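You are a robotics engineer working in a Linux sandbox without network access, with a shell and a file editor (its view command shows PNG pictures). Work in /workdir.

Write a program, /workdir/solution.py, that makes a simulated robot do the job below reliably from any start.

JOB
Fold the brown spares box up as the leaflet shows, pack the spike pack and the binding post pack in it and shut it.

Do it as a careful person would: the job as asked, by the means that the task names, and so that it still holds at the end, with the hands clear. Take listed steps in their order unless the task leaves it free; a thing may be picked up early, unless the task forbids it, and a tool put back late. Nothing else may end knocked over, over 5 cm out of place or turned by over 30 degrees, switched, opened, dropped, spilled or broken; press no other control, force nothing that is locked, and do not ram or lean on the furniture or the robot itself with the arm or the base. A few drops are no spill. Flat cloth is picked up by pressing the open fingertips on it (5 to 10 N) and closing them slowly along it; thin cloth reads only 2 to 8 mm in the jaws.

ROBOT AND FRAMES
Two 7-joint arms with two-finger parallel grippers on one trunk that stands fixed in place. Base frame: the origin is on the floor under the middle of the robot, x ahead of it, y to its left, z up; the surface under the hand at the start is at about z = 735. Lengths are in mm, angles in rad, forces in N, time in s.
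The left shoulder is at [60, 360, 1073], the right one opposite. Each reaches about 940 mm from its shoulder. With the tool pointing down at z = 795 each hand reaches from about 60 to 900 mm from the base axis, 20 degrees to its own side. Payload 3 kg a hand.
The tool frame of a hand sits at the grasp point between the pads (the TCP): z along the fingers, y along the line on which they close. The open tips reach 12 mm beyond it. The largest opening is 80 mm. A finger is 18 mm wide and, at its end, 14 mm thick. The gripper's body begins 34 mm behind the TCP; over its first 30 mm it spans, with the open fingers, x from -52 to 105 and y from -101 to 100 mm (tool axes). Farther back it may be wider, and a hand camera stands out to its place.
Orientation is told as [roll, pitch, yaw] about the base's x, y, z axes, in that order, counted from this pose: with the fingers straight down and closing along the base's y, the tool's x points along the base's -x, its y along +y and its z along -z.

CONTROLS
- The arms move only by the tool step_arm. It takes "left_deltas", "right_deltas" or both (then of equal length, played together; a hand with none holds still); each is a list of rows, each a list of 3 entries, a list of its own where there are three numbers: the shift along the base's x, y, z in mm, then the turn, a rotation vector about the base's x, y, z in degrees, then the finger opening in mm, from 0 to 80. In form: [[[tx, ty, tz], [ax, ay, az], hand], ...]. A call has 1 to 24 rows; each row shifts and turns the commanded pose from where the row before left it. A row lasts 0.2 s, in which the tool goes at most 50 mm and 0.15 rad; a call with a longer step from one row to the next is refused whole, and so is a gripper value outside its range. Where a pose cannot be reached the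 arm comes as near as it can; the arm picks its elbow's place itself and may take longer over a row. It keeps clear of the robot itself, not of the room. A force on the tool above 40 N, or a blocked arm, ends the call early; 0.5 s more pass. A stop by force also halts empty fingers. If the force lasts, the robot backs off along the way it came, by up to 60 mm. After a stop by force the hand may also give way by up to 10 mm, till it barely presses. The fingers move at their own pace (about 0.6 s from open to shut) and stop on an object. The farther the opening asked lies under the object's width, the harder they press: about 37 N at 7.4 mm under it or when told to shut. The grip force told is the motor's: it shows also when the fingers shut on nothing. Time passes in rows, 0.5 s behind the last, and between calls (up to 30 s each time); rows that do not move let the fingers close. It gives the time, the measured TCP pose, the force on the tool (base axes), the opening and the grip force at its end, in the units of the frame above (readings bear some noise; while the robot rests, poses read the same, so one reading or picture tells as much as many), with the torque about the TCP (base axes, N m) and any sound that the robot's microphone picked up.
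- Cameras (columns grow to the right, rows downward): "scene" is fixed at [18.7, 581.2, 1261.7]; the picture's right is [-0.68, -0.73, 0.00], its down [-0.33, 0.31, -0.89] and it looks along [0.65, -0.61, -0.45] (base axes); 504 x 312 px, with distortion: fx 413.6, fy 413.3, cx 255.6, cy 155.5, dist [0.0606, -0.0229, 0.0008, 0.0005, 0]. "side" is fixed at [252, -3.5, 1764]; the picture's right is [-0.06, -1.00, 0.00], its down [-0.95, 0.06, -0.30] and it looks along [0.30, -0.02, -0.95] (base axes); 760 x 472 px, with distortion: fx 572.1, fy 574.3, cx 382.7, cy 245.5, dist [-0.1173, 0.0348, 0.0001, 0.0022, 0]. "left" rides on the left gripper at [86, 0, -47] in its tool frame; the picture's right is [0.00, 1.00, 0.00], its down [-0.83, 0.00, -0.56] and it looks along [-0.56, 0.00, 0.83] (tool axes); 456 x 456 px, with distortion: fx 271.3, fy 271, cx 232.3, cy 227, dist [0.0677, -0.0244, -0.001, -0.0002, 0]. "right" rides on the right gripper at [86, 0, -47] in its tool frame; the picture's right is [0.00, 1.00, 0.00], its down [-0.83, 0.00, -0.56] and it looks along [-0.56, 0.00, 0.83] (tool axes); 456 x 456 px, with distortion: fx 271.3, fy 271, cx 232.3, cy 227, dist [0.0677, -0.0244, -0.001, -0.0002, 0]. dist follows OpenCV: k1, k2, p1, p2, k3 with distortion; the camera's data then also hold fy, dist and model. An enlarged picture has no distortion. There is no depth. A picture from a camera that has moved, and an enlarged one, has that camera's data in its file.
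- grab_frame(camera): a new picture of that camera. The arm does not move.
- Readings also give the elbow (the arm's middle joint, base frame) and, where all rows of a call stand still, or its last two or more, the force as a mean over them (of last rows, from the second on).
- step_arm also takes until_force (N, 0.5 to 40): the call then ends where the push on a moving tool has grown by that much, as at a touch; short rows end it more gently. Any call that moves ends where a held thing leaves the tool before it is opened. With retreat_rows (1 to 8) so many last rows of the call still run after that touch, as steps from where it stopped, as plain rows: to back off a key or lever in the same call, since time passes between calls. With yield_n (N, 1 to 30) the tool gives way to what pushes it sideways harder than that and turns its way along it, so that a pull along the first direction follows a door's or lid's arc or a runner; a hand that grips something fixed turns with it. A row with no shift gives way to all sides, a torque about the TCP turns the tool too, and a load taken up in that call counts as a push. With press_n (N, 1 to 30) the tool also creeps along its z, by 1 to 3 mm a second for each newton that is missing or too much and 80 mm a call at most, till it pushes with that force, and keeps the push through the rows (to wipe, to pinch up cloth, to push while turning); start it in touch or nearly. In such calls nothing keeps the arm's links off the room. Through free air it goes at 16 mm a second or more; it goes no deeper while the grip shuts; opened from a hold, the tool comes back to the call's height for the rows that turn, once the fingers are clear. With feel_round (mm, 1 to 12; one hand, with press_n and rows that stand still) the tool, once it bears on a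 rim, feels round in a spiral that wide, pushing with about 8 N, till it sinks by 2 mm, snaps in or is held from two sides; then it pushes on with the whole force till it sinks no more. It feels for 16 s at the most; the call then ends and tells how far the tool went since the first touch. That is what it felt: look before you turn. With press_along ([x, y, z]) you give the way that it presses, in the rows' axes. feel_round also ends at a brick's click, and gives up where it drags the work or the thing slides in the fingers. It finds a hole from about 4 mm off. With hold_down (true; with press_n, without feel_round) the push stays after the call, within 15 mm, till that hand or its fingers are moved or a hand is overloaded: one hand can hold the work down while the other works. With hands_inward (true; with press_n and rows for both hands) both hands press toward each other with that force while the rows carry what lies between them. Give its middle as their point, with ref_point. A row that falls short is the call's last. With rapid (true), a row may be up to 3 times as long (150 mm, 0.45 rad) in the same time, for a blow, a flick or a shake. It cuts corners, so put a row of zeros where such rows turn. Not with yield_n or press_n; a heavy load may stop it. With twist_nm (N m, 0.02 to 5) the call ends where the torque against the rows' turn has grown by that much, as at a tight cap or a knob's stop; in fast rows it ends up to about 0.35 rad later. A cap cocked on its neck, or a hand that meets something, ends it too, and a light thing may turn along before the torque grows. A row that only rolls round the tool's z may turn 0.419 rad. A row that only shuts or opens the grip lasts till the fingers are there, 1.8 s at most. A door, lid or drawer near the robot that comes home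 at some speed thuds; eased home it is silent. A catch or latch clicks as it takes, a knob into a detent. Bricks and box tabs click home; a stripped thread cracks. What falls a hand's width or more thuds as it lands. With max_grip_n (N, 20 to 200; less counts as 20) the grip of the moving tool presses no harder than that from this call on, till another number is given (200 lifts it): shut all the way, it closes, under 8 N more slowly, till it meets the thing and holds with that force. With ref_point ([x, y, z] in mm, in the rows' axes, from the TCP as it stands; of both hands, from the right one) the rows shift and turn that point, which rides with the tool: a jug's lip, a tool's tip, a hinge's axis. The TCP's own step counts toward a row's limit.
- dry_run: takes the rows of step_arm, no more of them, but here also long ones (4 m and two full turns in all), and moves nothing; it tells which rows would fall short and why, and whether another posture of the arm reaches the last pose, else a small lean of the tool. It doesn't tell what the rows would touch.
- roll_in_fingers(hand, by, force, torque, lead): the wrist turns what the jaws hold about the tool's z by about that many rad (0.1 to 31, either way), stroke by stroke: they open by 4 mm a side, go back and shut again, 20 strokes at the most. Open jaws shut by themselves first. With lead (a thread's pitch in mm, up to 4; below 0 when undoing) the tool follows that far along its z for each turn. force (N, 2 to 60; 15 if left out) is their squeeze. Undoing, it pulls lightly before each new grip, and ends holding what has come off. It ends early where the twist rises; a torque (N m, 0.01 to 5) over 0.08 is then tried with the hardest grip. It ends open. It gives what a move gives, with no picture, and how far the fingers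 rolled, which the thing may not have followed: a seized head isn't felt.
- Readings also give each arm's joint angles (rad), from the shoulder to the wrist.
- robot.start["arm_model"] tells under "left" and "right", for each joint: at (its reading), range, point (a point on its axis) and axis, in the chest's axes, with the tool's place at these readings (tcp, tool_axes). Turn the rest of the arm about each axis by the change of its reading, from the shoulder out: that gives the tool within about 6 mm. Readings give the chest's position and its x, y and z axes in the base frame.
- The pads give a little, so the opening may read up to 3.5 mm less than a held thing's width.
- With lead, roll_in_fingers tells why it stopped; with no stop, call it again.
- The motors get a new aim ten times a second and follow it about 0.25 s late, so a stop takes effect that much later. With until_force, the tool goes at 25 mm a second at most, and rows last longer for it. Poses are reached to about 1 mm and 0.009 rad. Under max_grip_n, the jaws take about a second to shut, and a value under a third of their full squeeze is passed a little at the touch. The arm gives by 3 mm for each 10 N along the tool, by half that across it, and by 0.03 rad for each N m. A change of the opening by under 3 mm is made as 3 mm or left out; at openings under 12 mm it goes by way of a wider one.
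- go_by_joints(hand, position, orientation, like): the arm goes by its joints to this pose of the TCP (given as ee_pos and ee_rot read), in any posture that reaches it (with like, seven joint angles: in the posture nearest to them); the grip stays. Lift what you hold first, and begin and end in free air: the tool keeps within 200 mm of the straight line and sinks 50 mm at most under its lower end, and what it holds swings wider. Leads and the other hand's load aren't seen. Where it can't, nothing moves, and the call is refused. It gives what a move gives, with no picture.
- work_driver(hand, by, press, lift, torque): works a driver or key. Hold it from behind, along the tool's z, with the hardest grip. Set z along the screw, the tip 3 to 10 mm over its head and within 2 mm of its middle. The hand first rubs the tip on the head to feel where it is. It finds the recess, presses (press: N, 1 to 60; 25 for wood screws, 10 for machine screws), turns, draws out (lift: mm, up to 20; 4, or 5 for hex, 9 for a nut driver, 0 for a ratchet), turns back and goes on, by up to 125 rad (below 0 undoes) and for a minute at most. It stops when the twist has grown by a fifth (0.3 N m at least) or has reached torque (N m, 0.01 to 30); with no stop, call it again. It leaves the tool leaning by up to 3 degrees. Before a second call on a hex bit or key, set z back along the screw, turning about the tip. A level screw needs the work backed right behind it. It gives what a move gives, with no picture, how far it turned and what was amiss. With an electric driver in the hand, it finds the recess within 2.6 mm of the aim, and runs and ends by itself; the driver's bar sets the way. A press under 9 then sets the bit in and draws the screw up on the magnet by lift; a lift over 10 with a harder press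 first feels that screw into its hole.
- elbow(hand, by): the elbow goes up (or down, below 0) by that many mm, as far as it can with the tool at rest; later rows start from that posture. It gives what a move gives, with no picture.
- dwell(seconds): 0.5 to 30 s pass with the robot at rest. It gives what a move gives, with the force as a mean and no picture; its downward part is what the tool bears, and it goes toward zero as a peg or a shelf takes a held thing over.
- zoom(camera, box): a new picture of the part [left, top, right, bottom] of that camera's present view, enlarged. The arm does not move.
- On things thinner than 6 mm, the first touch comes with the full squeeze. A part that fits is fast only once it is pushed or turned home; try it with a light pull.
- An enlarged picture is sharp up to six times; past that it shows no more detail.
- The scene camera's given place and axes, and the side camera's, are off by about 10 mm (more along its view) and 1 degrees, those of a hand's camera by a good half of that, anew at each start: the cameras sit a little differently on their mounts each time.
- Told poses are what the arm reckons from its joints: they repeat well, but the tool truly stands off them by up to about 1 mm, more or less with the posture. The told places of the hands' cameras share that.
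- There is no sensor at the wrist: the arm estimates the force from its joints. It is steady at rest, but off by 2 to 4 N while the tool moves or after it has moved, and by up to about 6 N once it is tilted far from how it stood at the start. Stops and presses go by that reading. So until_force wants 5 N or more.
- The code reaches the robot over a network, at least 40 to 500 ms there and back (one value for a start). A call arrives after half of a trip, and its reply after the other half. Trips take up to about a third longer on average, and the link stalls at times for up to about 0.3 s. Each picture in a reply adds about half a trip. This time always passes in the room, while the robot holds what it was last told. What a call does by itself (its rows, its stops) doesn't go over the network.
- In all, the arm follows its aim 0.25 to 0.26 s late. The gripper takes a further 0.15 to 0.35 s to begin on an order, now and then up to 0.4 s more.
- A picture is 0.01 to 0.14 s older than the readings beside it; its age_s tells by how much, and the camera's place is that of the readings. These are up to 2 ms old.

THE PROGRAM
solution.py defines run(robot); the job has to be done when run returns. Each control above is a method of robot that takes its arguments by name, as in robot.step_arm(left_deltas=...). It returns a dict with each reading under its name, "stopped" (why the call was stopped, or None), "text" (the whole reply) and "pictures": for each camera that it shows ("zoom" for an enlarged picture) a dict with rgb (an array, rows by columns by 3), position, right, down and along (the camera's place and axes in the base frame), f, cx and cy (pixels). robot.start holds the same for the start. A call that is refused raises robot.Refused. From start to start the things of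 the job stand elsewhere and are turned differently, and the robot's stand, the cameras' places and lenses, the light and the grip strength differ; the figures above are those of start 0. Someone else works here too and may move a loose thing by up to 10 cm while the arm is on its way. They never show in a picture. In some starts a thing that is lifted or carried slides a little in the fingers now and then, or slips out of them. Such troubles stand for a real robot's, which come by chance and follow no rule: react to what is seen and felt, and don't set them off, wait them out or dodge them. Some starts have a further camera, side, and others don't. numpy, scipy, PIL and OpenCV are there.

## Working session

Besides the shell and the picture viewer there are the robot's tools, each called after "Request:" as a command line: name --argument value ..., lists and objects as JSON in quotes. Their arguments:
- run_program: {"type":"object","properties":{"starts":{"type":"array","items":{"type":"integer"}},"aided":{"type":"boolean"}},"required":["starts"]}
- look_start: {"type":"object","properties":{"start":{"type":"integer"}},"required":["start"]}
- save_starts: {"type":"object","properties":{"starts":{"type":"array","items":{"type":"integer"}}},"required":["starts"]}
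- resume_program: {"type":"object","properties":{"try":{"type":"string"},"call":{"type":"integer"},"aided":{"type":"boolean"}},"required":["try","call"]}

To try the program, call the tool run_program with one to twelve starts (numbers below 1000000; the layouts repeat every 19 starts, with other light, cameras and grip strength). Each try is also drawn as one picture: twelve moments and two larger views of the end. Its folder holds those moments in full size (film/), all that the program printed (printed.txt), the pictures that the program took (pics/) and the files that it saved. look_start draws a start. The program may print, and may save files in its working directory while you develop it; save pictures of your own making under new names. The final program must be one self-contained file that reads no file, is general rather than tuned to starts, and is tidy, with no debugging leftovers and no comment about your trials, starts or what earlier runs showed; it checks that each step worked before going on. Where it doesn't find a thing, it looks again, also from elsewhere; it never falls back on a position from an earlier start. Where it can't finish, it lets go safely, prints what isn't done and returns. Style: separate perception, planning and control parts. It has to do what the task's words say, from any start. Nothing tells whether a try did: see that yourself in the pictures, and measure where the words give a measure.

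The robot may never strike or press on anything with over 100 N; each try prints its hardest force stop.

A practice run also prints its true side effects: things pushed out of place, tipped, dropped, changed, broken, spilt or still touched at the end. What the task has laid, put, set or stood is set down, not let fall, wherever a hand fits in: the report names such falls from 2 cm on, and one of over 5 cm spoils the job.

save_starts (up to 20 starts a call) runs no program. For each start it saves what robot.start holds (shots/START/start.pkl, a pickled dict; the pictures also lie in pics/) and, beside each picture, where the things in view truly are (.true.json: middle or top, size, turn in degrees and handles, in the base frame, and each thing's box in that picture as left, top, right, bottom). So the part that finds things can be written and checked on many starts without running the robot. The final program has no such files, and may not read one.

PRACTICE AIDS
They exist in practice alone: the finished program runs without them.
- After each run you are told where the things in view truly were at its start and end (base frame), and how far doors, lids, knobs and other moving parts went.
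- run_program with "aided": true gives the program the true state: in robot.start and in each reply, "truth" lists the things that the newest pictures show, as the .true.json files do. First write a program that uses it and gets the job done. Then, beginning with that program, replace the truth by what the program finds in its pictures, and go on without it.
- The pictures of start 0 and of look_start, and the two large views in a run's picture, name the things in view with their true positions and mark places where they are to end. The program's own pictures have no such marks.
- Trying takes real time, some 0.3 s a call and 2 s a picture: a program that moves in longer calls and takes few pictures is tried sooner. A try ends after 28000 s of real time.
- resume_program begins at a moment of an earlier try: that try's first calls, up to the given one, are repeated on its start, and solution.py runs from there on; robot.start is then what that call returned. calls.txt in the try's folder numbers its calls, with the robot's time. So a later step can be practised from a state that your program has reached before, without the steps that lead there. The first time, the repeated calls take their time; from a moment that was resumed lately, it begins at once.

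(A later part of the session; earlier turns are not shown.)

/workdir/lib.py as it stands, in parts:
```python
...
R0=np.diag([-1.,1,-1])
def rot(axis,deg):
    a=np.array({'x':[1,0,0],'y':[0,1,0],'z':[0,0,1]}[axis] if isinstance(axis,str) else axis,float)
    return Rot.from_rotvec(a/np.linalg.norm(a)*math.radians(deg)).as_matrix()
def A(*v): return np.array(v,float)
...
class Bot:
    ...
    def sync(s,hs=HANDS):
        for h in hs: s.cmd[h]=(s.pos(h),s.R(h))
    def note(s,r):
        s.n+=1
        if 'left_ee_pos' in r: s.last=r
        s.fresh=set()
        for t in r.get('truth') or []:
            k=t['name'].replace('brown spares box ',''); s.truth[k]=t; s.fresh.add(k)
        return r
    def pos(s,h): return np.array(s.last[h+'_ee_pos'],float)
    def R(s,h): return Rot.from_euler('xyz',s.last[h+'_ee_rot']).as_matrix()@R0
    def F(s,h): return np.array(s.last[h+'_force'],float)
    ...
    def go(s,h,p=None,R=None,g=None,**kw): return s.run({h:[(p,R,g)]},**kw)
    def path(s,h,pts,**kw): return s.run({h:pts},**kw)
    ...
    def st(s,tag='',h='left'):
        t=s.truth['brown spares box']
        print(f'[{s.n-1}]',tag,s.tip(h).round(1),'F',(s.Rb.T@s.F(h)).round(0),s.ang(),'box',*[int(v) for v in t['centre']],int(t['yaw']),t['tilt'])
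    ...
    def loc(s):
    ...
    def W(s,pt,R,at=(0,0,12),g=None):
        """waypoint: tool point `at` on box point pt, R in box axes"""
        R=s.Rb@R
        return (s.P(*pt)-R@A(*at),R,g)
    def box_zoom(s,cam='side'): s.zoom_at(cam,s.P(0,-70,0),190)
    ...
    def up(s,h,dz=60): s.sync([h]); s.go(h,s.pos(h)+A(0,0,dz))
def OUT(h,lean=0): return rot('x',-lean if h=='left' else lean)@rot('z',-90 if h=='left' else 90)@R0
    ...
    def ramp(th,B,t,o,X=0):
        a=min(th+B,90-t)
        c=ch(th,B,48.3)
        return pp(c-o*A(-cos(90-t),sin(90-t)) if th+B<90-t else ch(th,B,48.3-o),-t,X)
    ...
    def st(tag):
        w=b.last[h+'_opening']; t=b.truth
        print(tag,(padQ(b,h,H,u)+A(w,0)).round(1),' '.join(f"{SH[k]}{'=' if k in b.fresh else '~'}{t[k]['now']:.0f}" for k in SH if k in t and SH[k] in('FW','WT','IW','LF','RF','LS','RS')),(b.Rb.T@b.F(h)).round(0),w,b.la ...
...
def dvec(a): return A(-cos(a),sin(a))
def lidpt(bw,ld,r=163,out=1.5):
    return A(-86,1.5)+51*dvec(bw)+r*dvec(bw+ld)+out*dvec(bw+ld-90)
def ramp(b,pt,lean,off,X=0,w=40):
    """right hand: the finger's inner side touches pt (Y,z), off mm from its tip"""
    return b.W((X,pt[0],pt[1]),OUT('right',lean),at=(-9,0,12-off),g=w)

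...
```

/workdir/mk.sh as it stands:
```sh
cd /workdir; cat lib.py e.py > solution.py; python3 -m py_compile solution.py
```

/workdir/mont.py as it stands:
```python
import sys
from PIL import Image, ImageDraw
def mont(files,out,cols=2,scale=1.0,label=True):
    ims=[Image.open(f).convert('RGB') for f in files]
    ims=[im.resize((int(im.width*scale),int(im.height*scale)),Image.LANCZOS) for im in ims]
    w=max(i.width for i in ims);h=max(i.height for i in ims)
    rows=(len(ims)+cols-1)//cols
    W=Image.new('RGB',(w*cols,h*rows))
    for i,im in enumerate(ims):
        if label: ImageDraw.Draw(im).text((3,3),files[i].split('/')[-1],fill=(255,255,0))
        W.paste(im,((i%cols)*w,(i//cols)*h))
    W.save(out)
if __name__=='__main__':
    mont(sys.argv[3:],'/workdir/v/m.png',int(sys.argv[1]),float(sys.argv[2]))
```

```bash
cd /workdir; head -20 runs/059_start6/printed.txt | cut -c1-220; tail -1 runs/059_start6/calls.txt
```

```text
[3] hold [  -0.6 -131.3    3.4] F [-3.  1. 13.] WT=89 IW=90 FW=89 RF~90 RS=89 LS=90 RB=86 FL=57 LB=86 box 605 -91 736 179 0
shove Q -44.0 1.7 phi -2.1 F -4 3 w 57.4 g 0.2 ang 0.2 [514.0, -309.0, 736.0]
press Q -44.0 0.8 phi -2.9 F -3 29 w 57.4 g 0.0 ang 0.1 [514.0, -309.0, 736.0]
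shut Q -43.8 0.8 phi -2.7 F -12 29 w 55.1 g 9.2 ang 0.1 [514.0, -309.0, 736.0]
th 10 Q -42.8 5.9 phi 2.5 F -12 24 w 54.8 g 8.3 ang 6.8 [514.0, -309.0, 736.0]
th 20 Q -41.5 11.4 phi 8.3 F -12 21 w 54.4 g 7.0 ang 14.8 [514.0, -309.0, 736.0]
th 30 Q -39.1 18.1 phi 14.5 F -12 20 w 53.3 g 10.5 ang 23.8 [514.0, -309.0, 736.0]
th 36 Q -36.6 22.5 phi 18.6 F -12 21 w 52.5 g 8.9 ang 30.5 [514.0, -309.0, 736.0]
free Q -50.3 14.2 phi 6.4 F -1 2 w 71.4 g 0.1 ang 11.7 [515.0, -309.0, 737.0]
pre Q -41.2 3.0 phi -2.6 F -6 1 w 50.7 g 2.8 ang 11.9 [515.0, -309.0, 736.0]
38 Q -35.2 17.2 phi -2.6 F -7 -0 w 50.7 g 2.6 ang 19.7 [519.0, -310.0, 744.0]
90 Q -3.2 38.0 phi 0.4 F -7 1 w 50.7 g 2.3 ang 63.1 [531.0, -312.0, 741.0]
168 Q 31.9 13.8 phi 0.3 F -3 9 w 50.0 g 0.8 ang 142.6 [531.0, -312.0, 736.0]
free Q -13.2 68.9 phi 0.1 F -1 0 w 49.6 g 0.0 ang 85.4 [530.0, -313.0, 737.0]
[21] right lid wing [   0.9 -129.6    3.4] F [ 5.  2. 11.] WT=89 IW=90 FW=89 RW=85 RF~90 RS=89 LS=90 RB=86 FL=57 LB=86 box 594 -86 736 -174 0
shove Q -43.5 1.8 phi -2.1 F -1 2 w 57.4 g 0.0 ang 0.1 [703.0, -296.0, 736.0]
press Q -43.5 1.4 phi -2.1 F 1 22 w 57.4 g 0.0 ang 0.2 [703.0, -296.0, 736.0]
shut Q -43.0 1.3 phi -2.0 F -11 20 w 57.0 g 12.7 ang 0.3 [703.0, -296.0, 736.0]
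th 10 Q -40.3 7.0 phi 3.5 F -13 18 w 56.2 g 11.5 ang 7.8 [701.0, -296.0, 736.0]
th 20 Q -38.6 13.2 phi 9.5 F -12 16 w 55.1 g 12.1 ang 16.6 [700.0, -297.0, 736.0]
247 526.8 s step_arm
```

```bash
cd /workdir
cat >> lib.py <<'E'
def flappt(bw,ld,f,rho): return lidpt(bw,ld,163,0)+rho*dvec(bw+ld+f)+1.5*dvec(bw+ld+f-90)
def ledge(b,pt,lean,w=40): return b.W((0,*pt),OUT('left',lean),at=(-9,0,12),g=w)
E
cat > e.py <<'E'
def run(robot):
    b=Bot(robot); b.grip['right']=40; b.grip['left']=40; b.loc(); h='right'; l='left'
    b.cmd[l]=b.W((0,88,50),OUT('left',30),at=(9,0,12))[:2]
    b.path(h,[ramp(b,(-315,85),22,14)],step=25)
    b.path(h,[ramp(b,lidpt(*a,162),22,14) for a in((15,13),(22,15),(32,18),(45,22))],step=10); b.st('67',h)
    b.path(h,[ramp(b,lidpt(*a),15,0) for a in((55,25,148),(68,28,140),(80,30,125),(90,35,110))],step=10); b.st('125',h)
    b.sync([l]); b.go(l,b.pos(l)+A(0,30,30)); b.path(l,[ledge(b,(150,170),15)]); b.st('left off',h); b.loc()
    b.path(h,[ramp(b,lidpt(90,a,105),15,0) for a in(45,52,58)],step=8); b.st('58',h); b.loc()
    b.path(l,[ledge(b,flappt(90,58,53,22)+A(8,20),15)],step=20); b.sync()
    b.path(l,[ledge(b,flappt(89,a,55,22),15) for a in(58,63)],step=5); b.st('take',l); b.box_zoom('scene')
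    b.go(h,b.cmd[h][0]+A(0,-20,30)); b.st('right off',l); b.loc()
    b.path(h,[ramp(b,(-110,110),12,0,w=80),ramp(b,(-105,40),12,0,w=80)],step=25); b.path(h,[ramp(b,(-91,40),12,0,w=80)],step=5); b.st('back',h)
    for a in((66,70),(68,85),(70,100),(72,106),(76,104),(80,101)):
        b.path(l,[ledge(b,flappt(89,*a,22),12)],step=4); b.st(a,l)
    b.box_zoom('scene'); print(b.F(h))
    b.path(l,[ledge(b,flappt(89,80,101,22)+A(14,3),12)],step=4); b.st('let go',l); b.note(robot.dwell(seconds=3)); b.st('wait',l)
    b.path(l,[ledge(b,(95,110),12),ledge(b,(50,105),5)],step=20); b.st('above',l)
    b.path(l,[ledge(b,(52,a),5) for a in(75,65,55,51,48)],step=4); b.st('down',l)
    b.up(l,60); b.st('up',l)
    b.go(h,b.cmd[h][0]+A(0,-30,10)); b.up(h,100); b.note(robot.dwell(seconds=20)); b.st('end',h); b.box_zoom('scene')
E
sh mk.sh
```

```text
(no output)
```

Request:
resume_program --try "runs/059_start6" --call 247 --aided true

```text
start 6: the program ran to its end; ended at 591 s after 29 calls; force stops 0; side effects: spares box flap is still touched; picture: runs/060_start6/film.png
truly, at the start (base frame, mm): brown spares box middle [590.0, -136.0, 736.0], turned 179.0 degrees; spike pack middle [610.0, 122.0, 746.0], turned -73.0 degrees; brown spares box inside top [590.0, -137.0, 738.0], turned 179.0 degrees; binding post pack middle [762.0, 206.0, 746.0], turned 168.0 degrees; oak diffuser block middle [630.0, 445.0, 760.0], turned -85.0 degrees; brown spares box right back ear middle [471.0, -246.0, 736.0], turned to 0.0 degrees (shut 90.0, open 0.0); brown spares box back wall middle [588.0, -248.0, 736.0], turned to -0.0 degrees (shut 90.0, open 0.0); brown spares box right side middle [472.0, -134.0, 736.0], turned to -0.0 degrees (shut 90.0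, open 0.0); brown spares box right lid wing middle [479.0, -357.0, 736.0], turned to 0.0 degrees (shut 90.0, open 0.0); cherry diffuser block middle [755.0, 445.0, 775.0], turned -86.0 degrees; oak diffuser block middle [630.0, 525.0, 780.0], turned -90.0 degrees; brown spares box lid middle [586.0, -355.0, 736.0], turned to 0.0 degrees (shut 90.0, open 0.0); brown spares box inner wall middle [592.0, 34.0, 736.0], turned to -0.0 degrees (shut 90.0, open 0.0); brown spares box wall top middle [592.0, 5.0, 736.0], turned to -0.0 degrees (shut 90.0, open 0.0); brown spares box right front ear middle [474.0, -21.0, 736.0], turned to -0.0 degrees (shut 90.0, open 0.0); brown spares box left back ear middle [705.0, -249.0, 736.0], turned to 0.0 degrees (shut 90.0, open 0.0)
truly, at the end (base frame, mm): brown spares box middle [593.0, -65.0, 736.0], turned -175.0 degrees; spike pack middle [566.0, -97.0, 749.0], turned -86.0 degrees; brown spares box inside top [593.0, -67.0, 738.0], turned -175.0 degrees; binding post pack middle [622.0, -41.0, 749.0], turned 94.0 degrees; brown spares box lid middle [603.0, -184.0, 858.0], turned to 38.6 degrees (shut 90.0, open 0.0); brown spares box lid flap middle [601.0, -168.0, 953.0], turned to 50.7 degrees (shut 90.0, open 0.0); brown spares box wall top middle [586.0, 18.0, 788.0], turned to 89.3 degrees (shut 90.0, open 0.0); brown spares box inner wall middle [587.0, 14.0, 762.0], turned to 89.9 degrees (shut 90.0, open 0.0); brown spares box front wall middle [586.0, 21.0, 762.0], turned to 89.4 degrees (shut 90.0, open 0.0); brown spares box right lid wing middle [513.0, -171.0, 861.0], turned to 85.4 degrees (shut 90.0, open 0.0); brown spares box left lid wing middle [685.0, -157.0, 861.0], turned to 96.9 degrees (shut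 90.0, open 0.0); brown spares box left side middle [684.0, -58.0, 762.0], turned to 89.9 degrees (shut 90.0, open 0.0); brown spares box right side middle [502.0, -73.0, 762.0], turned to 89.2 degrees (shut 90.0, open 0.0); brown spares box back wall middle [601.0, -168.0, 757.0], turned to 51.2 degrees (shut 90.0, open 0.0); brown spares box right back ear middle [537.0, -155.0, 762.0], turned to 86.6 degrees (shut 90.0, open 0.0); brown spares box left back ear middle [663.0, -144.0, 762.0], turned to 87.1 degrees (shut 90.0, open 0.0)
truly, parts that move: brown spares box right back ear turns from 90 (shut) to 0 (open) degrees: 0 at the start, 0 to 90 on the way, 86.6 at the end; brown spares box back wall turns from 90 (shut) to 0 (open) degrees: -0 at the start, -0.1 to 90.5 on the way, 51.2 at the end; brown spares box right side turns from 90 (shut) to 0 (open) degrees: -0 at the start, -0 to 89.2 on the way, 89.2 at the end; brown spares box right lid wing turns from 90 (shut) to 0 (open) degrees: 0 at the start, 0 to 144.5 on the way, 85.4 at the end; brown spares box lid turns from 90 (shut) to 0 (open) degrees: 0 at the start, 0 to 70.3 on the way, 38.6 at the end; brown spares box inner wall turns from 90 (shut) to 0 (open) degrees: -0 at the start, -0 to 89.9 on the way, 89.9 at the end; brown spares box wall top turns from 90 (shut) to 0 (open) degrees: -0 at the start, -0 to 89.4 on the way, 89.3 at the end; brown spares box right front ear turns from 90 (shut) to 0 (open) degrees: -0 at the start, -0 to 89.6 on the way, 89.6 at the end
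0.] WT=89 FW=89 IW=90 RF~90 FL=55 LS=90 RS=89 LB=90 RB=90 LID=33 BW=90 LW=98 RW=85 box 595 -86 736 -176 0
[6] 58 [ -0.4  -6.3 106.8] F [-1. -1.  1.] WT=89 FW=89 IW=90 RF~90 FL=55 LS=90 RS=89 LB=90 RB=90 LID=58 BW=90 LW=98 RW=87 box 594 -85 736 -176 0
[8] take [ -0.   85.4 118.9] F [ 1. -1.  2.] WT=89 FW=89 IW=90 RF=90 FL=60 LS=90 RS=89 LB~90 RB=90 LID=61 BW=90 LW=98 RW=87 box 595 -85 736 -176 0
[11] right off [-1.000e-01  8.600e+01  1.186e+02] F [1. 0. 2.] WT=89 FW=89 IW=90 RF=90 FL=61 LS~90 RS=89 LB=90 RB=90 LID=60 BW=90 LW=98 RW=87 box 595 -85 736 -176 0
[13] back [  0.  -99.9  38. ] F [-1. -1. -0.] WT=89 FW=89 IW=90 RF=90 FL=64 LS~90 RS=89 LB=90 RB=90 LID=60 BW=90 LW=98 RW=87 box 595 -85 736 -176 0
[14] (66, 70) [  0.   85.9 106.4] F [1. 1. 2.] WT=89 FW=89 IW=90 RF=90 FL=68 LS~90 RS=89 LB=89 RB=89 LID=67 BW=87 LW=98 RW=87 box 595 -85 736 -176 0
[15] (68, 85) [ 0.4 83.6 96.8] F [2. 0. 3.] WT=89 FW=89 IW=90 RF=90 FL=78 LS~90 RS=89 LB=89 RB=89 LID=70 BW=86 LW=98 RW=87 box 595 -85 736 -176 0
[16] (70, 100) [ 0.3 78.9 88.9] F [0. 2. 4.] WT=89 FW=89 IW=90 RF=90 FL=74 LS=90 RS~89 LB=89 RB=89 LID=55 BW=82 LW=98 RW=86 box 595 -83 736 -176 0
[17] (72, 106) [ 0.6 78.6 83.6] F [0. 2. 4.] WT=89 FW=89 IW=90 RF=90 FL=83 LS=90 RS~89 LB=89 RB=89 LID=58 BW=81 LW=98 RW=86 box 595 -83 736 -176 0
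[18] (76, 104) [ 0.9 81.3 74.2] F [1. 2. 6.] WT=89 FW=89 IW=90 RF=90 FL=97 LS=90 RS~89 LB=90 RB=89 LID=60 BW=81 LW=97 RW=87 box 595 -83 736 -176 0
[19] (80, 101) [ 0.3 83.8 61.9] F [2. 3. 3.] WT=89 FW=89 IW=90 RF=90 FL=110 LS~90 RS=89 LB=89 RB=89 LID=60 BW=82 LW=97 RW=87 box 595 -83 736 -176 0
[-0.7 -4.  -0.5]
[21] let go [-0.2 97.1 64.1] F [0. 0. 2.] WT=89 FW=89 IW=90 RF=90 FL=83 LS=90 RS~89 LB=89 RB=89 LID=61 BW=83 LW=97 RW=87 box 595 -83 736 -176 0
[22] wait [-0.1 97.  64.1] F [0. 0. 3.] WT=89 FW=89 IW=90 RF=90 FL=83 LS=90 RS~89 LB=89 RB=89 LID=61 BW=83 LW=97 RW=87 box 595 -83 736 -176 0
[23] above [-1.000e-01  5.960e+01  1.056e+02] F [1. 2. 1.] WT=89 FW=89 IW=90 RF=90 FL=89 LS~90 RS=89 LB=89 RB=88 LID=38 BW=74 LW=97 RW=85 box 594 -72 736 -176 0
[24] down [-0.3 60.2 47.8] F [ 2. -1.  3.] WT=89 FW=89 IW=90 RF=90 FL=85 LS=90 RS=89 LB=88 RB=88 LID=52 BW=69 LW=97 RW~85 box 594 -71 736 -176 0
[25] up [ -0.3  60.  107.7] F [ 0. -1.  1.] WT=89 FW=89 IW=90 RF=90 FL=50 LS=90 RS~89 LB=88 RB=88 LID=44 BW=71 LW=97 RW=85 box 593 -65 736 -175 0
[28] end [  -2.2 -128.1  148.4] F [-2.  1.  0.] WT=89 FW=89 IW=90 RF=90 FL=51 LS=90 RS=89 LB~88 RB=87 LID=39 BW=51 LW=97 RW=85 box 593 -65 736 -175 0
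```

```bash
cd /workdir; ls runs/060_start6/film runs/060_start6/pics; tail -30 runs/060_start6/calls.txt | tr '\n' ';'; python3 mont.py 3 1 $(ls runs/060_start6/pics/*zoom*.png | tail -3)
```

```text
runs/060_start6/film:
00_365s.png
01_385s.png
02_408s.png
03_430s.png
04_455s.png
05_481s.png
06_481s.png
07_507s.png
08_537s.png
09_545s.png
10_591s.png
11_591s.png

runs/060_start6/pics:
311_scene.json
311_scene.png
312_zoom.json
312_zoom.png
322_zoom.json
322_zoom.png
332_zoom.json
332_zoom.png
247 526.8 s step_arm;248 528.2 s step_arm;249 532.5 s step_arm;250 537.1 s step_arm;251 538.1 s step_arm;252 539.4 s step_arm;253 541.4 s step_arm;254 542.8 s step_arm;255 545.0 s step_arm;256 545.1 s grab_frame;257 545.2 s zoom;258 546.0 s step_arm;259 548.0 s step_arm;260 549.2 s step_arm;261 550.6 s step_arm;262 551.7 s step_arm;263 552.9 s step_arm;264 553.9 s step_arm;265 555.1 s step_arm;266 556.2 s step_arm;267 556.3 s zoom;268 557.7 s step_arm;269 561.3 s dwell;270 563.1 s step_arm;271 566.9 s step_arm;272 567.8 s step_arm;273 569.4 s step_arm;274 570.6 s step_arm;275 591.1 s dwell;276 591.2 s zoom;
```

View /workdir/v/m.png

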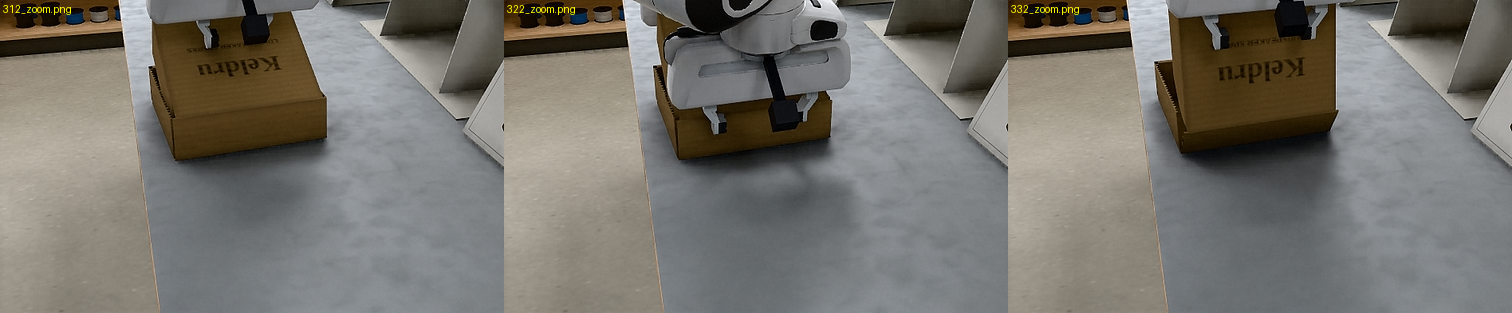

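```bash
cd /workdir; cat >> lib.py <<'E'
def tst(b,tag):
    T=b.truth; g=lambda k:T[k]['now']; bw,ld,f=g('back wall'),g('lid'),g('lid flap')
    e=b.Rb.T@(b.pos('left')+b.R('left')@A(-9,0,12)-b.o); o=b.Rb.T@(A(*T['lid flap']['pivot'])-b.o); d=(e-o)[1:]
    print(tag,'BW %.1f L %.1f F %.1f'%(bw,ld,f),'hinge',o[1:].round(0),'edge',e[1:].round(1),'rho %.1f n %.1f'%(d@dvec(bw+ld+f),d@dvec(bw+ld+f-90)),'FL',(b.Rb.T@b.F('left'))[1:].round(1),'FR',(b.Rb.T@b.F('right'))[1:].round(1),'t',b.last['clock'])
E
cat > e.py <<'E'
def run(robot):
    b=Bot(robot); b.grip['right']=80; b.grip['left']=40; b.loc(); h='right'; l='left'
    tst(b,'start'); b.note(robot.dwell(seconds=5)); tst(b,'wait')
    for a in((66,70),(67,78)):
        b.path(l,[ledge(b,flappt(89,*a,22),12)],step=4); tst(b,a)
    b.note(robot.dwell(seconds=5)); tst(b,'wait')
    for a in((68,85),(68.5,89),(69,92),(69.5,96),(70,100)):
        b.path(l,[ledge(b,flappt(89,*a,22),12)],step=4); tst(b,a)
        b.note(robot.dwell(seconds=1)); tst(b,'wait')
E
sh mk.sh
```

```text
(no output)
```

Request:
resume_program --try "runs/060_start6" --call 260 --aided true

```text
start 6: the program ran to its end; ended at 575 s after 14 calls; force stops 0; side effects: spares box back is still touched; spares box flap is still touched; picture: runs/061_start6/film.png
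truly, at the start (base frame, mm): brown spares box middle [590.0, -136.0, 736.0], turned 179.0 degrees; spike pack middle [610.0, 122.0, 746.0], turned -73.0 degrees; brown spares box inside top [590.0, -137.0, 738.0], turned 179.0 degrees; binding post pack middle [762.0, 206.0, 746.0], turned 168.0 degrees; oak diffuser block middle [630.0, 445.0, 760.0], turned -85.0 degrees; brown spares box right back ear middle [471.0, -246.0, 736.0], turned to 0.0 degrees (shut 90.0, open 0.0); brown spares box back wall middle [588.0, -248.0, 736.0], turned to -0.0 degrees (shut 90.0, open 0.0); brown spares box right side middle [472.0, -134.0, 736.0], turned to -0.0 degrees (shut 90.0, open 0.0); brown spares box right lid wing middle [479.0, -357.0, 736.0], turned to 0.0 degrees (shut 90.0, open 0.0); cherry diffuser block middle [755.0, 445.0, 775.0], turned -86.0 degrees; oak diffuser block middle [630.0, 525.0, 780.0], turned -90.0 degrees; brown spares box lid middle [586.0, -355.0, 736.0], turned to 0.0 degrees (shut 90.0, open 0.0); brown spares box inner wall middle [592.0, 34.0, 736.0], turned to -0.0 degrees (shut 90.0, open 0.0); brown spares box wall top middle [592.0, 5.0, 736.0], turned to -0.0 degrees (shut 90.0, open 0.0); brown spares box right front ear middle [474.0, -21.0, 736.0], turned to -0.0 degrees (shut 90.0, open 0.0); brown spares box left back ear middle [705.0, -249.0, 736.0], turned to 0.0 degrees (shut 90.0, open 0.0)
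truly, at the end (base frame, mm): brown spares box middle [595.0, -86.0, 736.0], turned -176.0 degrees; spike pack middle [568.0, -117.0, 749.0], turned -87.0 degrees; brown spares box inside top [595.0, -88.0, 738.0], turned -176.0 degrees; binding post pack middle [623.0, -62.0, 749.0], turned 94.0 degrees; brown spares box lid flap middle [589.0, -8.0, 815.0], turned to 72.8 degrees (shut 90.0, open 0.0); brown spares box back wall middle [601.0, -174.0, 762.0], turned to 86.0 degrees (shut 90.0, open 0.0); brown spares box wall top middle [589.0, -3.0, 788.0], turned to 89.3 degrees (shut 90.0, open 0.0); brown spares box left back ear middle [663.0, -165.0, 762.0], turned to 89.4 degrees (shut 90.0, open 0.0); brown spares box right back ear middle [537.0, -174.0, 762.0], turned to 89.3 degrees (shut 90.0, open 0.0); brown spares box inner wall middle [589.0, -7.0, 762.0], turned to 89.9 degrees (shut 90.0, open 0.0); brown spares box front wall middle [589.0, 1.0, 762.0], turned to 89.4 degrees (shut 90.0, open 0.0); brown spares box lid middle [596.0, -98.0, 810.0], turned to 77.8 degrees (shut 90.0, open 0.0); brown spares box left lid wing middle [679.0, -83.0, 792.0], turned to 97.4 degrees (shut 90.0, open 0.0); brown spares box right lid wing middle [507.0, -95.0, 792.0], turned to 87.5 degrees (shut 90.0, open 0.0); brown spares box left side middle [686.0, -80.0, 762.0], turned to 89.9 degrees (shut 90.0, open 0.0); brown spares box right side middle [503.0, -92.0, 762.0], turned to 89.2 degrees (shut 90.0, open 0.0)
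truly, parts that move: brown spares box right back ear turns from 90 (shut) to 0 (open) degrees: 0 at the start, 0 to 90 on the way, 89.3 at the end; brown spares box back wall turns from 90 (shut) to 0 (open) degrees: -0 at the start, -0 to 90.5 on the way, 86 at the end; brown spares box right side turns from 90 (shut) to 0 (open) degrees: -0 at the start, -0 to 89.2 on the way, 89.2 at the end; brown spares box right lid wing turns from 90 (shut) to 0 (open) degrees: 0 at the start, 0 to 87.5 on the way, 87.5 at the end; brown spares box lid turns from 90 (shut) to 0 (open) degrees: 0 at the start, 0 to 77.8 on the way, 77.8 at the end; brown spares box inner wall turns from 90 (shut) to 0 (open) degrees: -0 at the start, -0 to 89.9 on the way, 89.9 at the end; brown spares box wall top turns from 90 (shut) to 0 (open) degrees: -0 at the start, -0 to 89.3 on the way, 89.3 at the end; brown spares box right front ear turns from 90 (shut) to 0 (open) degrees: -0 at the start, -0 to -0 on the way, -0 at the end
start BW 89.9 L 59.9 F 64.2 hinge [ 54. 134.] edge [ 76.9 121. ] rho 26.1 n 2.0 FL [-1.  1.] FR [-1.2 -0.3] t 549.2
wait BW 89.9 L 60.0 F 64.2 hinge [ 54. 134.] edge [ 76.9 120.9] rho 26.2 n 1.9 FL [-0.9  0.9] FR [-1.  -0.4] t 554.8
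(66, 70) BW 87.1 L 66.8 F 68.5 hinge [ 56. 124.] edge [ 77.1 107.4] rho 26.6 n 1.8 FL [0.6 1.4] FR [-1.3 -0.4] t 556.2
(67, 78) BW 87.1 L 68.1 F 73.9 hinge [ 58. 121.] edge [ 76.5 101.6] rho 26.7 n 1.1 FL [1.2 2.5] FR [-1.9 -0.3] t 557.1
wait BW 87.0 L 68.1 F 74.0 hinge [ 58. 121.] edge [ 76.4 101.8] rho 26.5 n 1.2 FL [0.8 2.1] FR [-2.2 -0.4] t 562.7
(68, 85) BW 86.9 L 69.1 F 78.5 hinge [ 59. 119.] edge [75.5 97.8] rho 26.7 n 0.9 FL [1.5 2.6] FR [-2.3 -0.3] t 563.7
wait BW 86.8 L 69.2 F 78.5 hinge [ 58. 119.] edge [75.4 97.8] rho 27.3 n 1.7 FL [1.5 2.5] FR [-2.5 -0.3] t 565.3
(68.5, 89) BW 86.7 L 70.5 F 81.6 hinge [ 60. 115.] edge [73.9 95.3] rho 24.0 n 1.5 FL [1.4 2.6] FR [-2.8 -0.4] t 566.0
wait BW 86.8 L 70.5 F 81.5 hinge [ 60. 115.] edge [74.  95.2] rho 24.1 n 1.6 FL [1.2 2.6] FR [-2.8 -0.6] t 567.6
(69, 92) BW 86.7 L 72.5 F 81.5 hinge [ 62. 110.] edge [72.9 93.2] rho 19.9 n 1.1 FL [2.  2.5] FR [-2.6 -0.5] t 568.4
wait BW 86.7 L 72.6 F 81.3 hinge [ 62. 110.] edge [72.9 93.4] rho 19.7 n 1.1 FL [1.9 2.2] FR [-2.9 -0.5] t 570.0
(69.5, 96) BW 86.6 L 76.5 F 73.6 hinge [ 65. 100.] edge [72.6 91.6] rho 11.1 n 1.6 FL [2.4 3.1] FR [-3.1 -0.5] t 570.8
wait BW 86.5 L 76.6 F 72.6 hinge [ 65. 100.] edge [72.6 91.7] rho 11.1 n 1.5 FL [2.3 3. ] FR [-3.3 -0.4] t 572.4
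(70, 100) BW 86.0 L 77.8 F 72.8 hinge [65. 98.] edge [72.4 89.8] rho 10.8 n 1.5 FL [3.1 3.4] FR [-4.1 -1. ] t 573.1
wait BW 86.0 L 77.8 F 72.8 hinge [65. 98.] edge [72.4 89.7] rho 10.9 n 1.4 FL [3.3 3.2] FR [-4.2 -1. ] t 574.7
```

```bash
cd /workdir
cat >> lib.py <<'E'
def onlid(b,phi,r,yaw,w=72,bw=89):
    """right hand square to the lid, the middle of its tips at r"""
    return b.W((0,*lidpt(bw,phi-bw,r)),rot('x',180-phi)@rot('z',yaw)@R0,g=w)
def straddle(b,psi,Y=-89.5,z=44,w=72): return b.W((0,Y,z),rot('x',psi)@R0,at=(0,-w/2,12),g=w)
E
cat > e.py <<'E'
def run(robot):
    b=Bot(robot); b.grip['right']=40; b.grip['left']=40; b.loc(); h='right'; l='left'
    b.path(h,[onlid(b,152,100,90,40),onlid(b,158,100,90,40)],step=6); b.loc(); tst(b,'158')
    b.path(h,[onlid(b,158,r,y) for r,y in((95,75),(90,60),(85,45),(80,30),(75,15),(70,0))],step=8); b.loc(); tst(b,'turned')
    b.path(h,[onlid(b,158,24,0)],step=8); b.loc(); b.sync(); tst(b,'slid')
    b.path(h,[straddle(b,29,-95,43),straddle(b,29)],step=3,ang=3); tst(b,'straddle'); b.st('',h)
    b.path(l,[ledge(b,(118,110),0),ledge(b,(112,68),0)],step=25); b.sync([l])
    for Y,z,a in((100,66,0),(92,64,3),(84,62,8),(78,61,12),(73,61,12)):
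        b.path(l,[ledge(b,(Y,z),a)],step=4); tst(b,Y)
    for psi in(25,21,17):
        b.path(h,[straddle(b,psi)],ang=2); tst(b,psi)
    b.path(l,[ledge(b,(90,64),12)],step=6); tst(b,'left off')
    for psi in(13,9,6):
        b.path(h,[straddle(b,psi)],ang=2); tst(b,psi)
    b.path(l,[ledge(b,(130,130),12)],step=30)
    b.sync(); b.go(h,b.pos(h)+A(0,-6,8),step=4); b.up(h,100); tst(b,'free'); b.note(robot.dwell(seconds=30)); tst(b,'end'); b.st('end',h); b.box_zoom('scene'); b.box_zoom('side')
E
sh mk.sh
```

```text
(no output)
```

Request:
resume_program --try "runs/060_start6" --call 253 --aided true

```text
start 6: the program ran to its end; ended at 599 s after 25 calls; force stops 0; side effects: none; picture: runs/062_start6/film.png
truly, at the start (base frame, mm): brown spares box middle [590.0, -136.0, 736.0], turned 179.0 degrees; spike pack middle [610.0, 122.0, 746.0], turned -73.0 degrees; brown spares box inside top [590.0, -137.0, 738.0], turned 179.0 degrees; binding post pack middle [762.0, 206.0, 746.0], turned 168.0 degrees; oak diffuser block middle [630.0, 445.0, 760.0], turned -85.0 degrees; brown spares box right back ear middle [471.0, -246.0, 736.0], turned to 0.0 degrees (shut 90.0, open 0.0); brown spares box back wall middle [588.0, -248.0, 736.0], turned to -0.0 degrees (shut 90.0, open 0.0); brown spares box right side middle [472.0, -134.0, 736.0], turned to -0.0 degrees (shut 90.0, open 0.0); brown spares box right lid wing middle [479.0, -357.0, 736.0], turned to 0.0 degrees (shut 90.0, open 0.0); cherry diffuser block middle [755.0, 445.0, 775.0], turned -86.0 degrees; oak diffuser block middle [630.0, 525.0, 780.0], turned -90.0 degrees; brown spares box lid middle [586.0, -355.0, 736.0], turned to 0.0 degrees (shut 90.0, open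 0.0); brown spares box inner wall middle [592.0, 34.0, 736.0], turned to -0.0 degrees (shut 90.0, open 0.0); brown spares box wall top middle [592.0, 5.0, 736.0], turned to -0.0 degrees (shut 90.0, open 0.0); brown spares box right front ear middle [474.0, -21.0, 736.0], turned to -0.0 degrees (shut 90.0, open 0.0); brown spares box left back ear middle [705.0, -249.0, 736.0], turned to 0.0 degrees (shut 90.0, open 0.0)
truly, at the end (base frame, mm): brown spares box middle [598.0, -78.0, 736.0], turned -177.0 degrees; brown spares box wall top middle [593.0, 5.0, 788.0], turned to 89.3 degrees (shut 90.0, open 0.0); brown spares box front wall middle [593.0, 9.0, 762.0], turned to 89.4 degrees (shut 90.0, open 0.0); brown spares box inner wall middle [593.0, 2.0, 762.0], turned to 89.9 degrees (shut 90.0, open 0.0); brown spares box lid middle [598.0, -85.0, 785.0], turned to 94.3 degrees (shut 90.0, open 0.0); brown spares box lid flap middle [593.0, -3.0, 761.0], turned to 85.4 degrees (shut 90.0, open 0.0); brown spares box right front ear middle [531.0, 2.0, 762.0], turned to 89.6 degrees (shut 90.0, open 0.0); brown spares box back wall middle [603.0, -165.0, 762.0], turned to 87.7 degrees (shut 90.0, open 0.0); brown spares box right back ear middle [540.0, -165.0, 762.0], turned to 89.6 degrees (shut 90.0, open 0.0); brown spares box left back ear middle [666.0, -157.0, 762.0], turned to 89.5 degrees (shut 90.0, open 0.0); brown spares box left lid wing middle [683.0, -77.0, 765.0], turned to 96.6 degrees (shut 90.0, open 0.0); brown spares box right lid wing middle [511.0, -88.0, 765.0], turned to 88.0 degrees (shut 90.0, open 0.0); brown spares box right side middle [506.0, -83.0, 762.0], turned to 89.6 degrees (shut 90.0, open 0.0); brown spares box left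 side middle [689.0, -72.0, 762.0], turned to 89.9 degrees (shut 90.0, open 0.0); leaflet middle [961.0, 50.0, 868.0], turned 90.0 degrees; oak diffuser block middle [630.0, 445.0, 760.0], turned -85.0 degrees
truly, parts that move: brown spares box right back ear turns from 90 (shut) to 0 (open) degrees: 0 at the start, 0 to 90 on the way, 89.6 at the end; brown spares box back wall turns from 90 (shut) to 0 (open) degrees: -0 at the start, -0 to 90.5 on the way, 87.7 at the end; brown spares box right side turns from 90 (shut) to 0 (open) degrees: -0 at the start, -0 to 89.6 on the way, 89.6 at the end; brown spares box right lid wing turns from 90 (shut) to 0 (open) degrees: 0 at the start, 0 to 88 on the way, 88 at the end; brown spares box lid turns from 90 (shut) to 0 (open) degrees: 0 at the start, 0 to 94.3 on the way, 94.3 at the end; brown spares box inner wall turns from 90 (shut) to 0 (open) degrees: -0 at the start, -0 to 89.9 on the way, 89.9 at the end; brown spares box wall top turns from 90 (shut) to 0 (open) degrees: -0 at the start, -0 to 89.3 on the way, 89.3 at the end; brown spares box right front ear turns from 90 (shut) to 0 (open) degrees: -0 at the start, -0 to 89.6 on the way, 89.6 at the end
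158 BW 90.5 L 66.1 F 54.7 hinge [ 64. 117.] edge [140.8 166.2] rho 40.4 n 82.2 FL [-1.2  1.4] FR [-1.1  0.6] t 542.8
turned BW 90.4 L 67.0 F 54.7 hinge [ 64. 115.] edge [139.8 166.2] rho 36.7 n 83.5 FL [-1.7  1.4] FR [-0.6 -0.4] t 545.8
slid BW 85.5 L 73.4 F 54.7 hinge [ 62. 111.] edge [141.4 166.2] rho 35.6 n 89.9 FL [-1.8  1.7] FR [-0.2  0.1] t 547.7
straddle BW 90.5 L 67.4 F 54.7 hinge [ 66. 114.] edge [141.4 166.2] rho 35.4 n 84.6 FL [-1.5  1.8] FR [-1.2  0.1] t 549.3
[4]  [  0.2 -57.6  61.3] F [-2. -1.  0.] LID=67 FL=55 LW=97 RW=87 WT=89 BW=90 IW=90 RS=89 LS=90 RB=90 LB=90 FW=89 box 597 -79 736 -176 0
100 BW 90.3 L 67.0 F 59.8 hinge [ 65. 115.] edge [100.4  65. ] rho 58.5 n -18.4 FL [1.8 0.9] FR [-1.5  1. ] t 552.3
92 BW 90.3 L 65.6 F 72.1 hinge [ 63. 119.] edge [92.4 63.4] rho 61.1 n -15.3 FL [ 2.4 -0.6] FR [-3.5  4.2] t 553.2
84 BW 90.5 L 64.8 F 82.8 hinge [ 63. 121.] edge [83.9 61.5] rho 61.6 n -13.7 FL [ 1.9 -0.5] FR [-3.2  5.6] t 554.2
78 BW 90.5 L 64.9 F 88.7 hinge [ 63. 120.] edge [78.6 60.5] rho 60.5 n -11.8 FL [ 1.9 -0.1] FR [-3.3  5.2] t 555.2
73 BW 90.1 L 65.4 F 95.7 hinge [ 63. 120.] edge [73.8 60.4] rho 60.0 n -8.9 FL [ 3.3 -0.7] FR [-3.6  5. ] t 556.2
25 BW 90.5 L 67.5 F 99.7 hinge [ 66. 114.] edge [73.8 59.3] rho 55.1 n -3.8 FL [ 2.9 -2.9] FR [-5.   8.7] t 557.4
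21 BW 89.6 L 76.4 F 105.9 hinge [73. 92.] edge [73.2 61.2] rho 30.7 n 1.4 FL [2.4 1.3] FR [-0.6  2.5] t 558.4
17 BW 86.8 L 84.2 F 97.9 hinge [72. 78.] edge [73.6 60.8] rho 17.2 n 1.4 FL [3.2 1. ] FR [-3.5  1.7] t 559.5
left off BW 86.8 L 84.2 F 91.8 hinge [74. 78.] edge [89.7 64.1] rho 15.8 n 13.9 FL [-0.3  0.1] FR [-0.9  1.2] t 560.7
13 BW 87.0 L 86.8 F 90.9 hinge [75. 70.] edge [89.8 63.7] rho 7.6 n 14.2 FL [-0.3  0.2] FR [-0.4  2.5] t 561.7
9 BW 87.5 L 91.4 F 88.1 hinge [76. 56.] edge [89.8 63.8] rho -7.1 n 14.3 FL [-0.3  0.1] FR [0.5 3.4] t 562.9
6 BW 87.6 L 93.5 F 86.2 hinge [76. 49.] edge [89.9 63.8] rho -14.2 n 14.6 FL [0.3 0. ] FR [-1.3  2.1] t 563.9
free BW 87.7 L 94.3 F 85.4 hinge [76. 47.] edge [129.5 129.7] rho -80.2 n 57.3 FL [-1.1  0.2] FR [-0.8 -0.6] t 567.5
end BW 87.7 L 94.3 F 85.4 hinge [76. 47.] edge [129.5 129.8] rho -80.3 n 57.3 FL [-0.9  0.6] FR [-0.6  0. ] t 598.1
[21] end [ -0.3 -59.9 155.5] F [-2. -1.  0.] LID=94 FL=85 LW=97 RW=88 WT=89 BW=88 IW=90 RS=90 LS=90 RB=90 LB=90 FW=89 box 598 -78 736 -177 0
```

```bash
cd /workdir
cp lib.py lib_aided.py; python3 mont.py 2 1 $(ls runs/062_start6/pics/*zoom*.png | tail -2)
```

```text
(no output)
```

View /workdir/v/m.png

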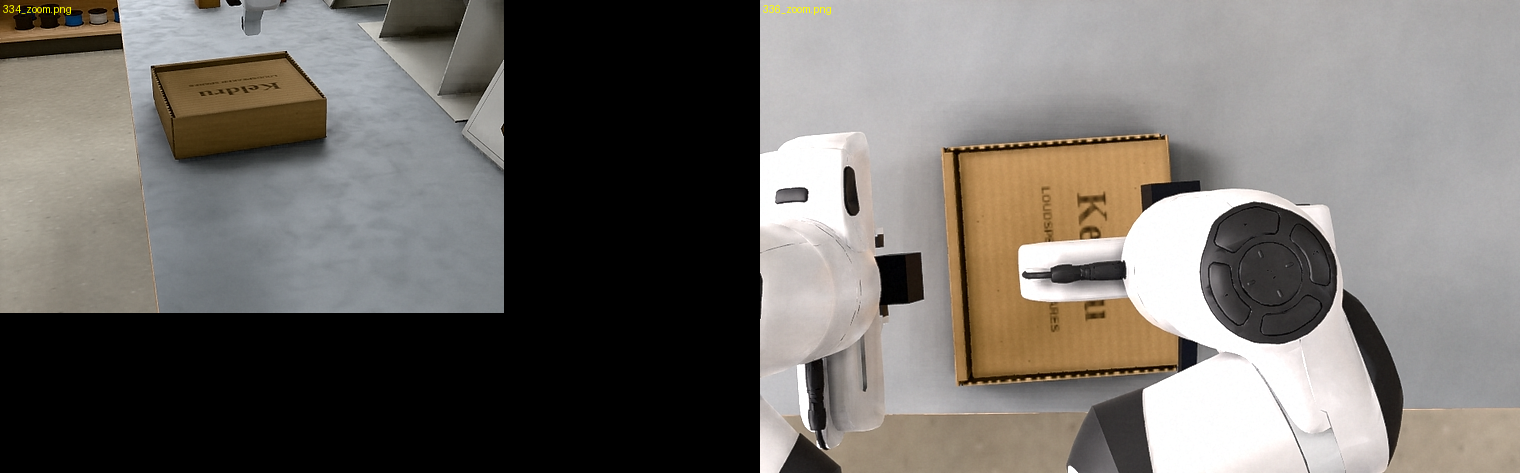

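```bash
cd /workdir; python3 mont.py 6 0.6 $(for i in 0 1 2 3 4 5 7 8 9; do echo shots/$i/pics/000_left.png shots/$i/pics/000_right.png; done); cat lay.py | head -30; python3 lay.py | cut -c1-200
```

```text
import json,glob,numpy as np
for n in range(19):
    T={}
    for f in glob.glob(f'shots/{n}/pics/*.true.json'):
        for t in json.load(open(f))['things']: T.setdefault(t['name'],[]).append(t)
    b=T['brown spares box'][0]; c=np.array(b['centre'][:2]); y=(b['yaw']-180+180)%360-180
    a=np.radians(y); R=np.array([[np.cos(a),-np.sin(a)],[np.sin(a),np.cos(a)]])
    s=f"{n:2d} box {c} yaw {y:4.0f} dL {np.hypot(*(c-[60,360])):.0f}"
    for k in('spike pack','binding post pack'):
        p=np.array(T[k][0]['centre'][:2]); s+=f" {k[:2]} {p} rel {(R.T@(p-c)).round()}"
    if 'leaflet' in T: s+=' leaf '+str({tuple(t['centre'][:2]) for t in T['leaflet']})
    print(s)
 0 box [650. -81.] yaw   -3 dL 737 sp [758. 241.] rel [ 91. 327.] bi [526. 225.] rel [-140.  299.]
 1 box [ 686. -162.] yaw  -17 dL 815 sp [844. 124.] rel [ 67. 320.] bi [633. 112.] rel [-131.  247.]
 2 box [517.  -8.] yaw  -40 dL 587 sp [630. 215.] rel [-57. 243.] bi [467. 288.] rel [-229.  195.]
 3 box [ 588. -169.] yaw    2 dL 747 sp [704.  99.] rel [125. 264.] bi [493. 144.] rel [-84. 316.]
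 4 box [ 514. -276.] yaw  -29 dL 781 sp [533. 135.] rel [-183.  369.] bi [560.  37.] rel [-112.  296.]
 5 box [ 476. -204.] yaw   10 dL 701 sp [511.  76.] rel [ 83. 270.] bi [389.  77.] rel [-37. 292.]
 6 box [ 590. -136.] yaw   -1 dL 726 sp [610. 122.] rel [ 15. 258.] bi [762. 206.] rel [166. 345.]
 7 box [ 565. -260.] yaw  -24 dL 800 sp [511. 108.] rel [-199.  314.] bi [592.   2.] rel [-82. 250.]
 8 box [570. -54.] yaw   11 dL 657 sp [701. 182.] rel [174. 207.] bi [613. 308.] rel [111. 347.]
 9 box [ 495. -193.] yaw   11 dL 704 sp [636.  62.] rel [187. 223.] bi [552. 175.] rel [126. 350.]
10 box [ 515. -132.] yaw   12 dL 670 sp [601.  86.] rel [129. 195.] bi [544. 173.] rel [ 92. 292.]
11 box [ 625. -142.] yaw  -15 dL 756 sp [806.  79.] rel [118. 260.] bi [793. 228.] rel [ 67. 401.]
12 box [ 679. -163.] yaw  -23 dL 810 sp [742. 172.] rel [-73. 333.] bi [599. 105.] rel [-178.  215.]
13 box [591. -16.] yaw    4 dL 651 sp [731. 188.] rel [154. 194.] bi [606. 299.] rel [ 37. 313.]
14 box [ 582. -217.] yaw    5 dL 778 sp [630.  85.] rel [ 74. 297.] bi [519. 104.] rel [-35. 325.]
15 box [ 550. -196.] yaw   -5 dL 741 sp [649.  53.] rel [ 77. 257.] bi [498. 145.] rel [-82. 335.] leaf {(811.0, 0.0), (818.0, -463.0)}
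16 box [ 587. -109.] yaw    3 dL 705 sp [449. 266.] rel [-118.  382.] bi [653. 179.] rel [ 81. 284.]
17 box [ 498. -147.] yaw   -5 dL 670 sp [663. 117.] rel [141. 277.] bi [524. 103.] rel [  4. 251.] leaf {(868.0, -452.0)}
18 box [ 682. -202.] yaw    4 dL 838 sp [712. 129.] rel [ 53. 328.] bi [576.  70.] rel [-87. 279.]
```

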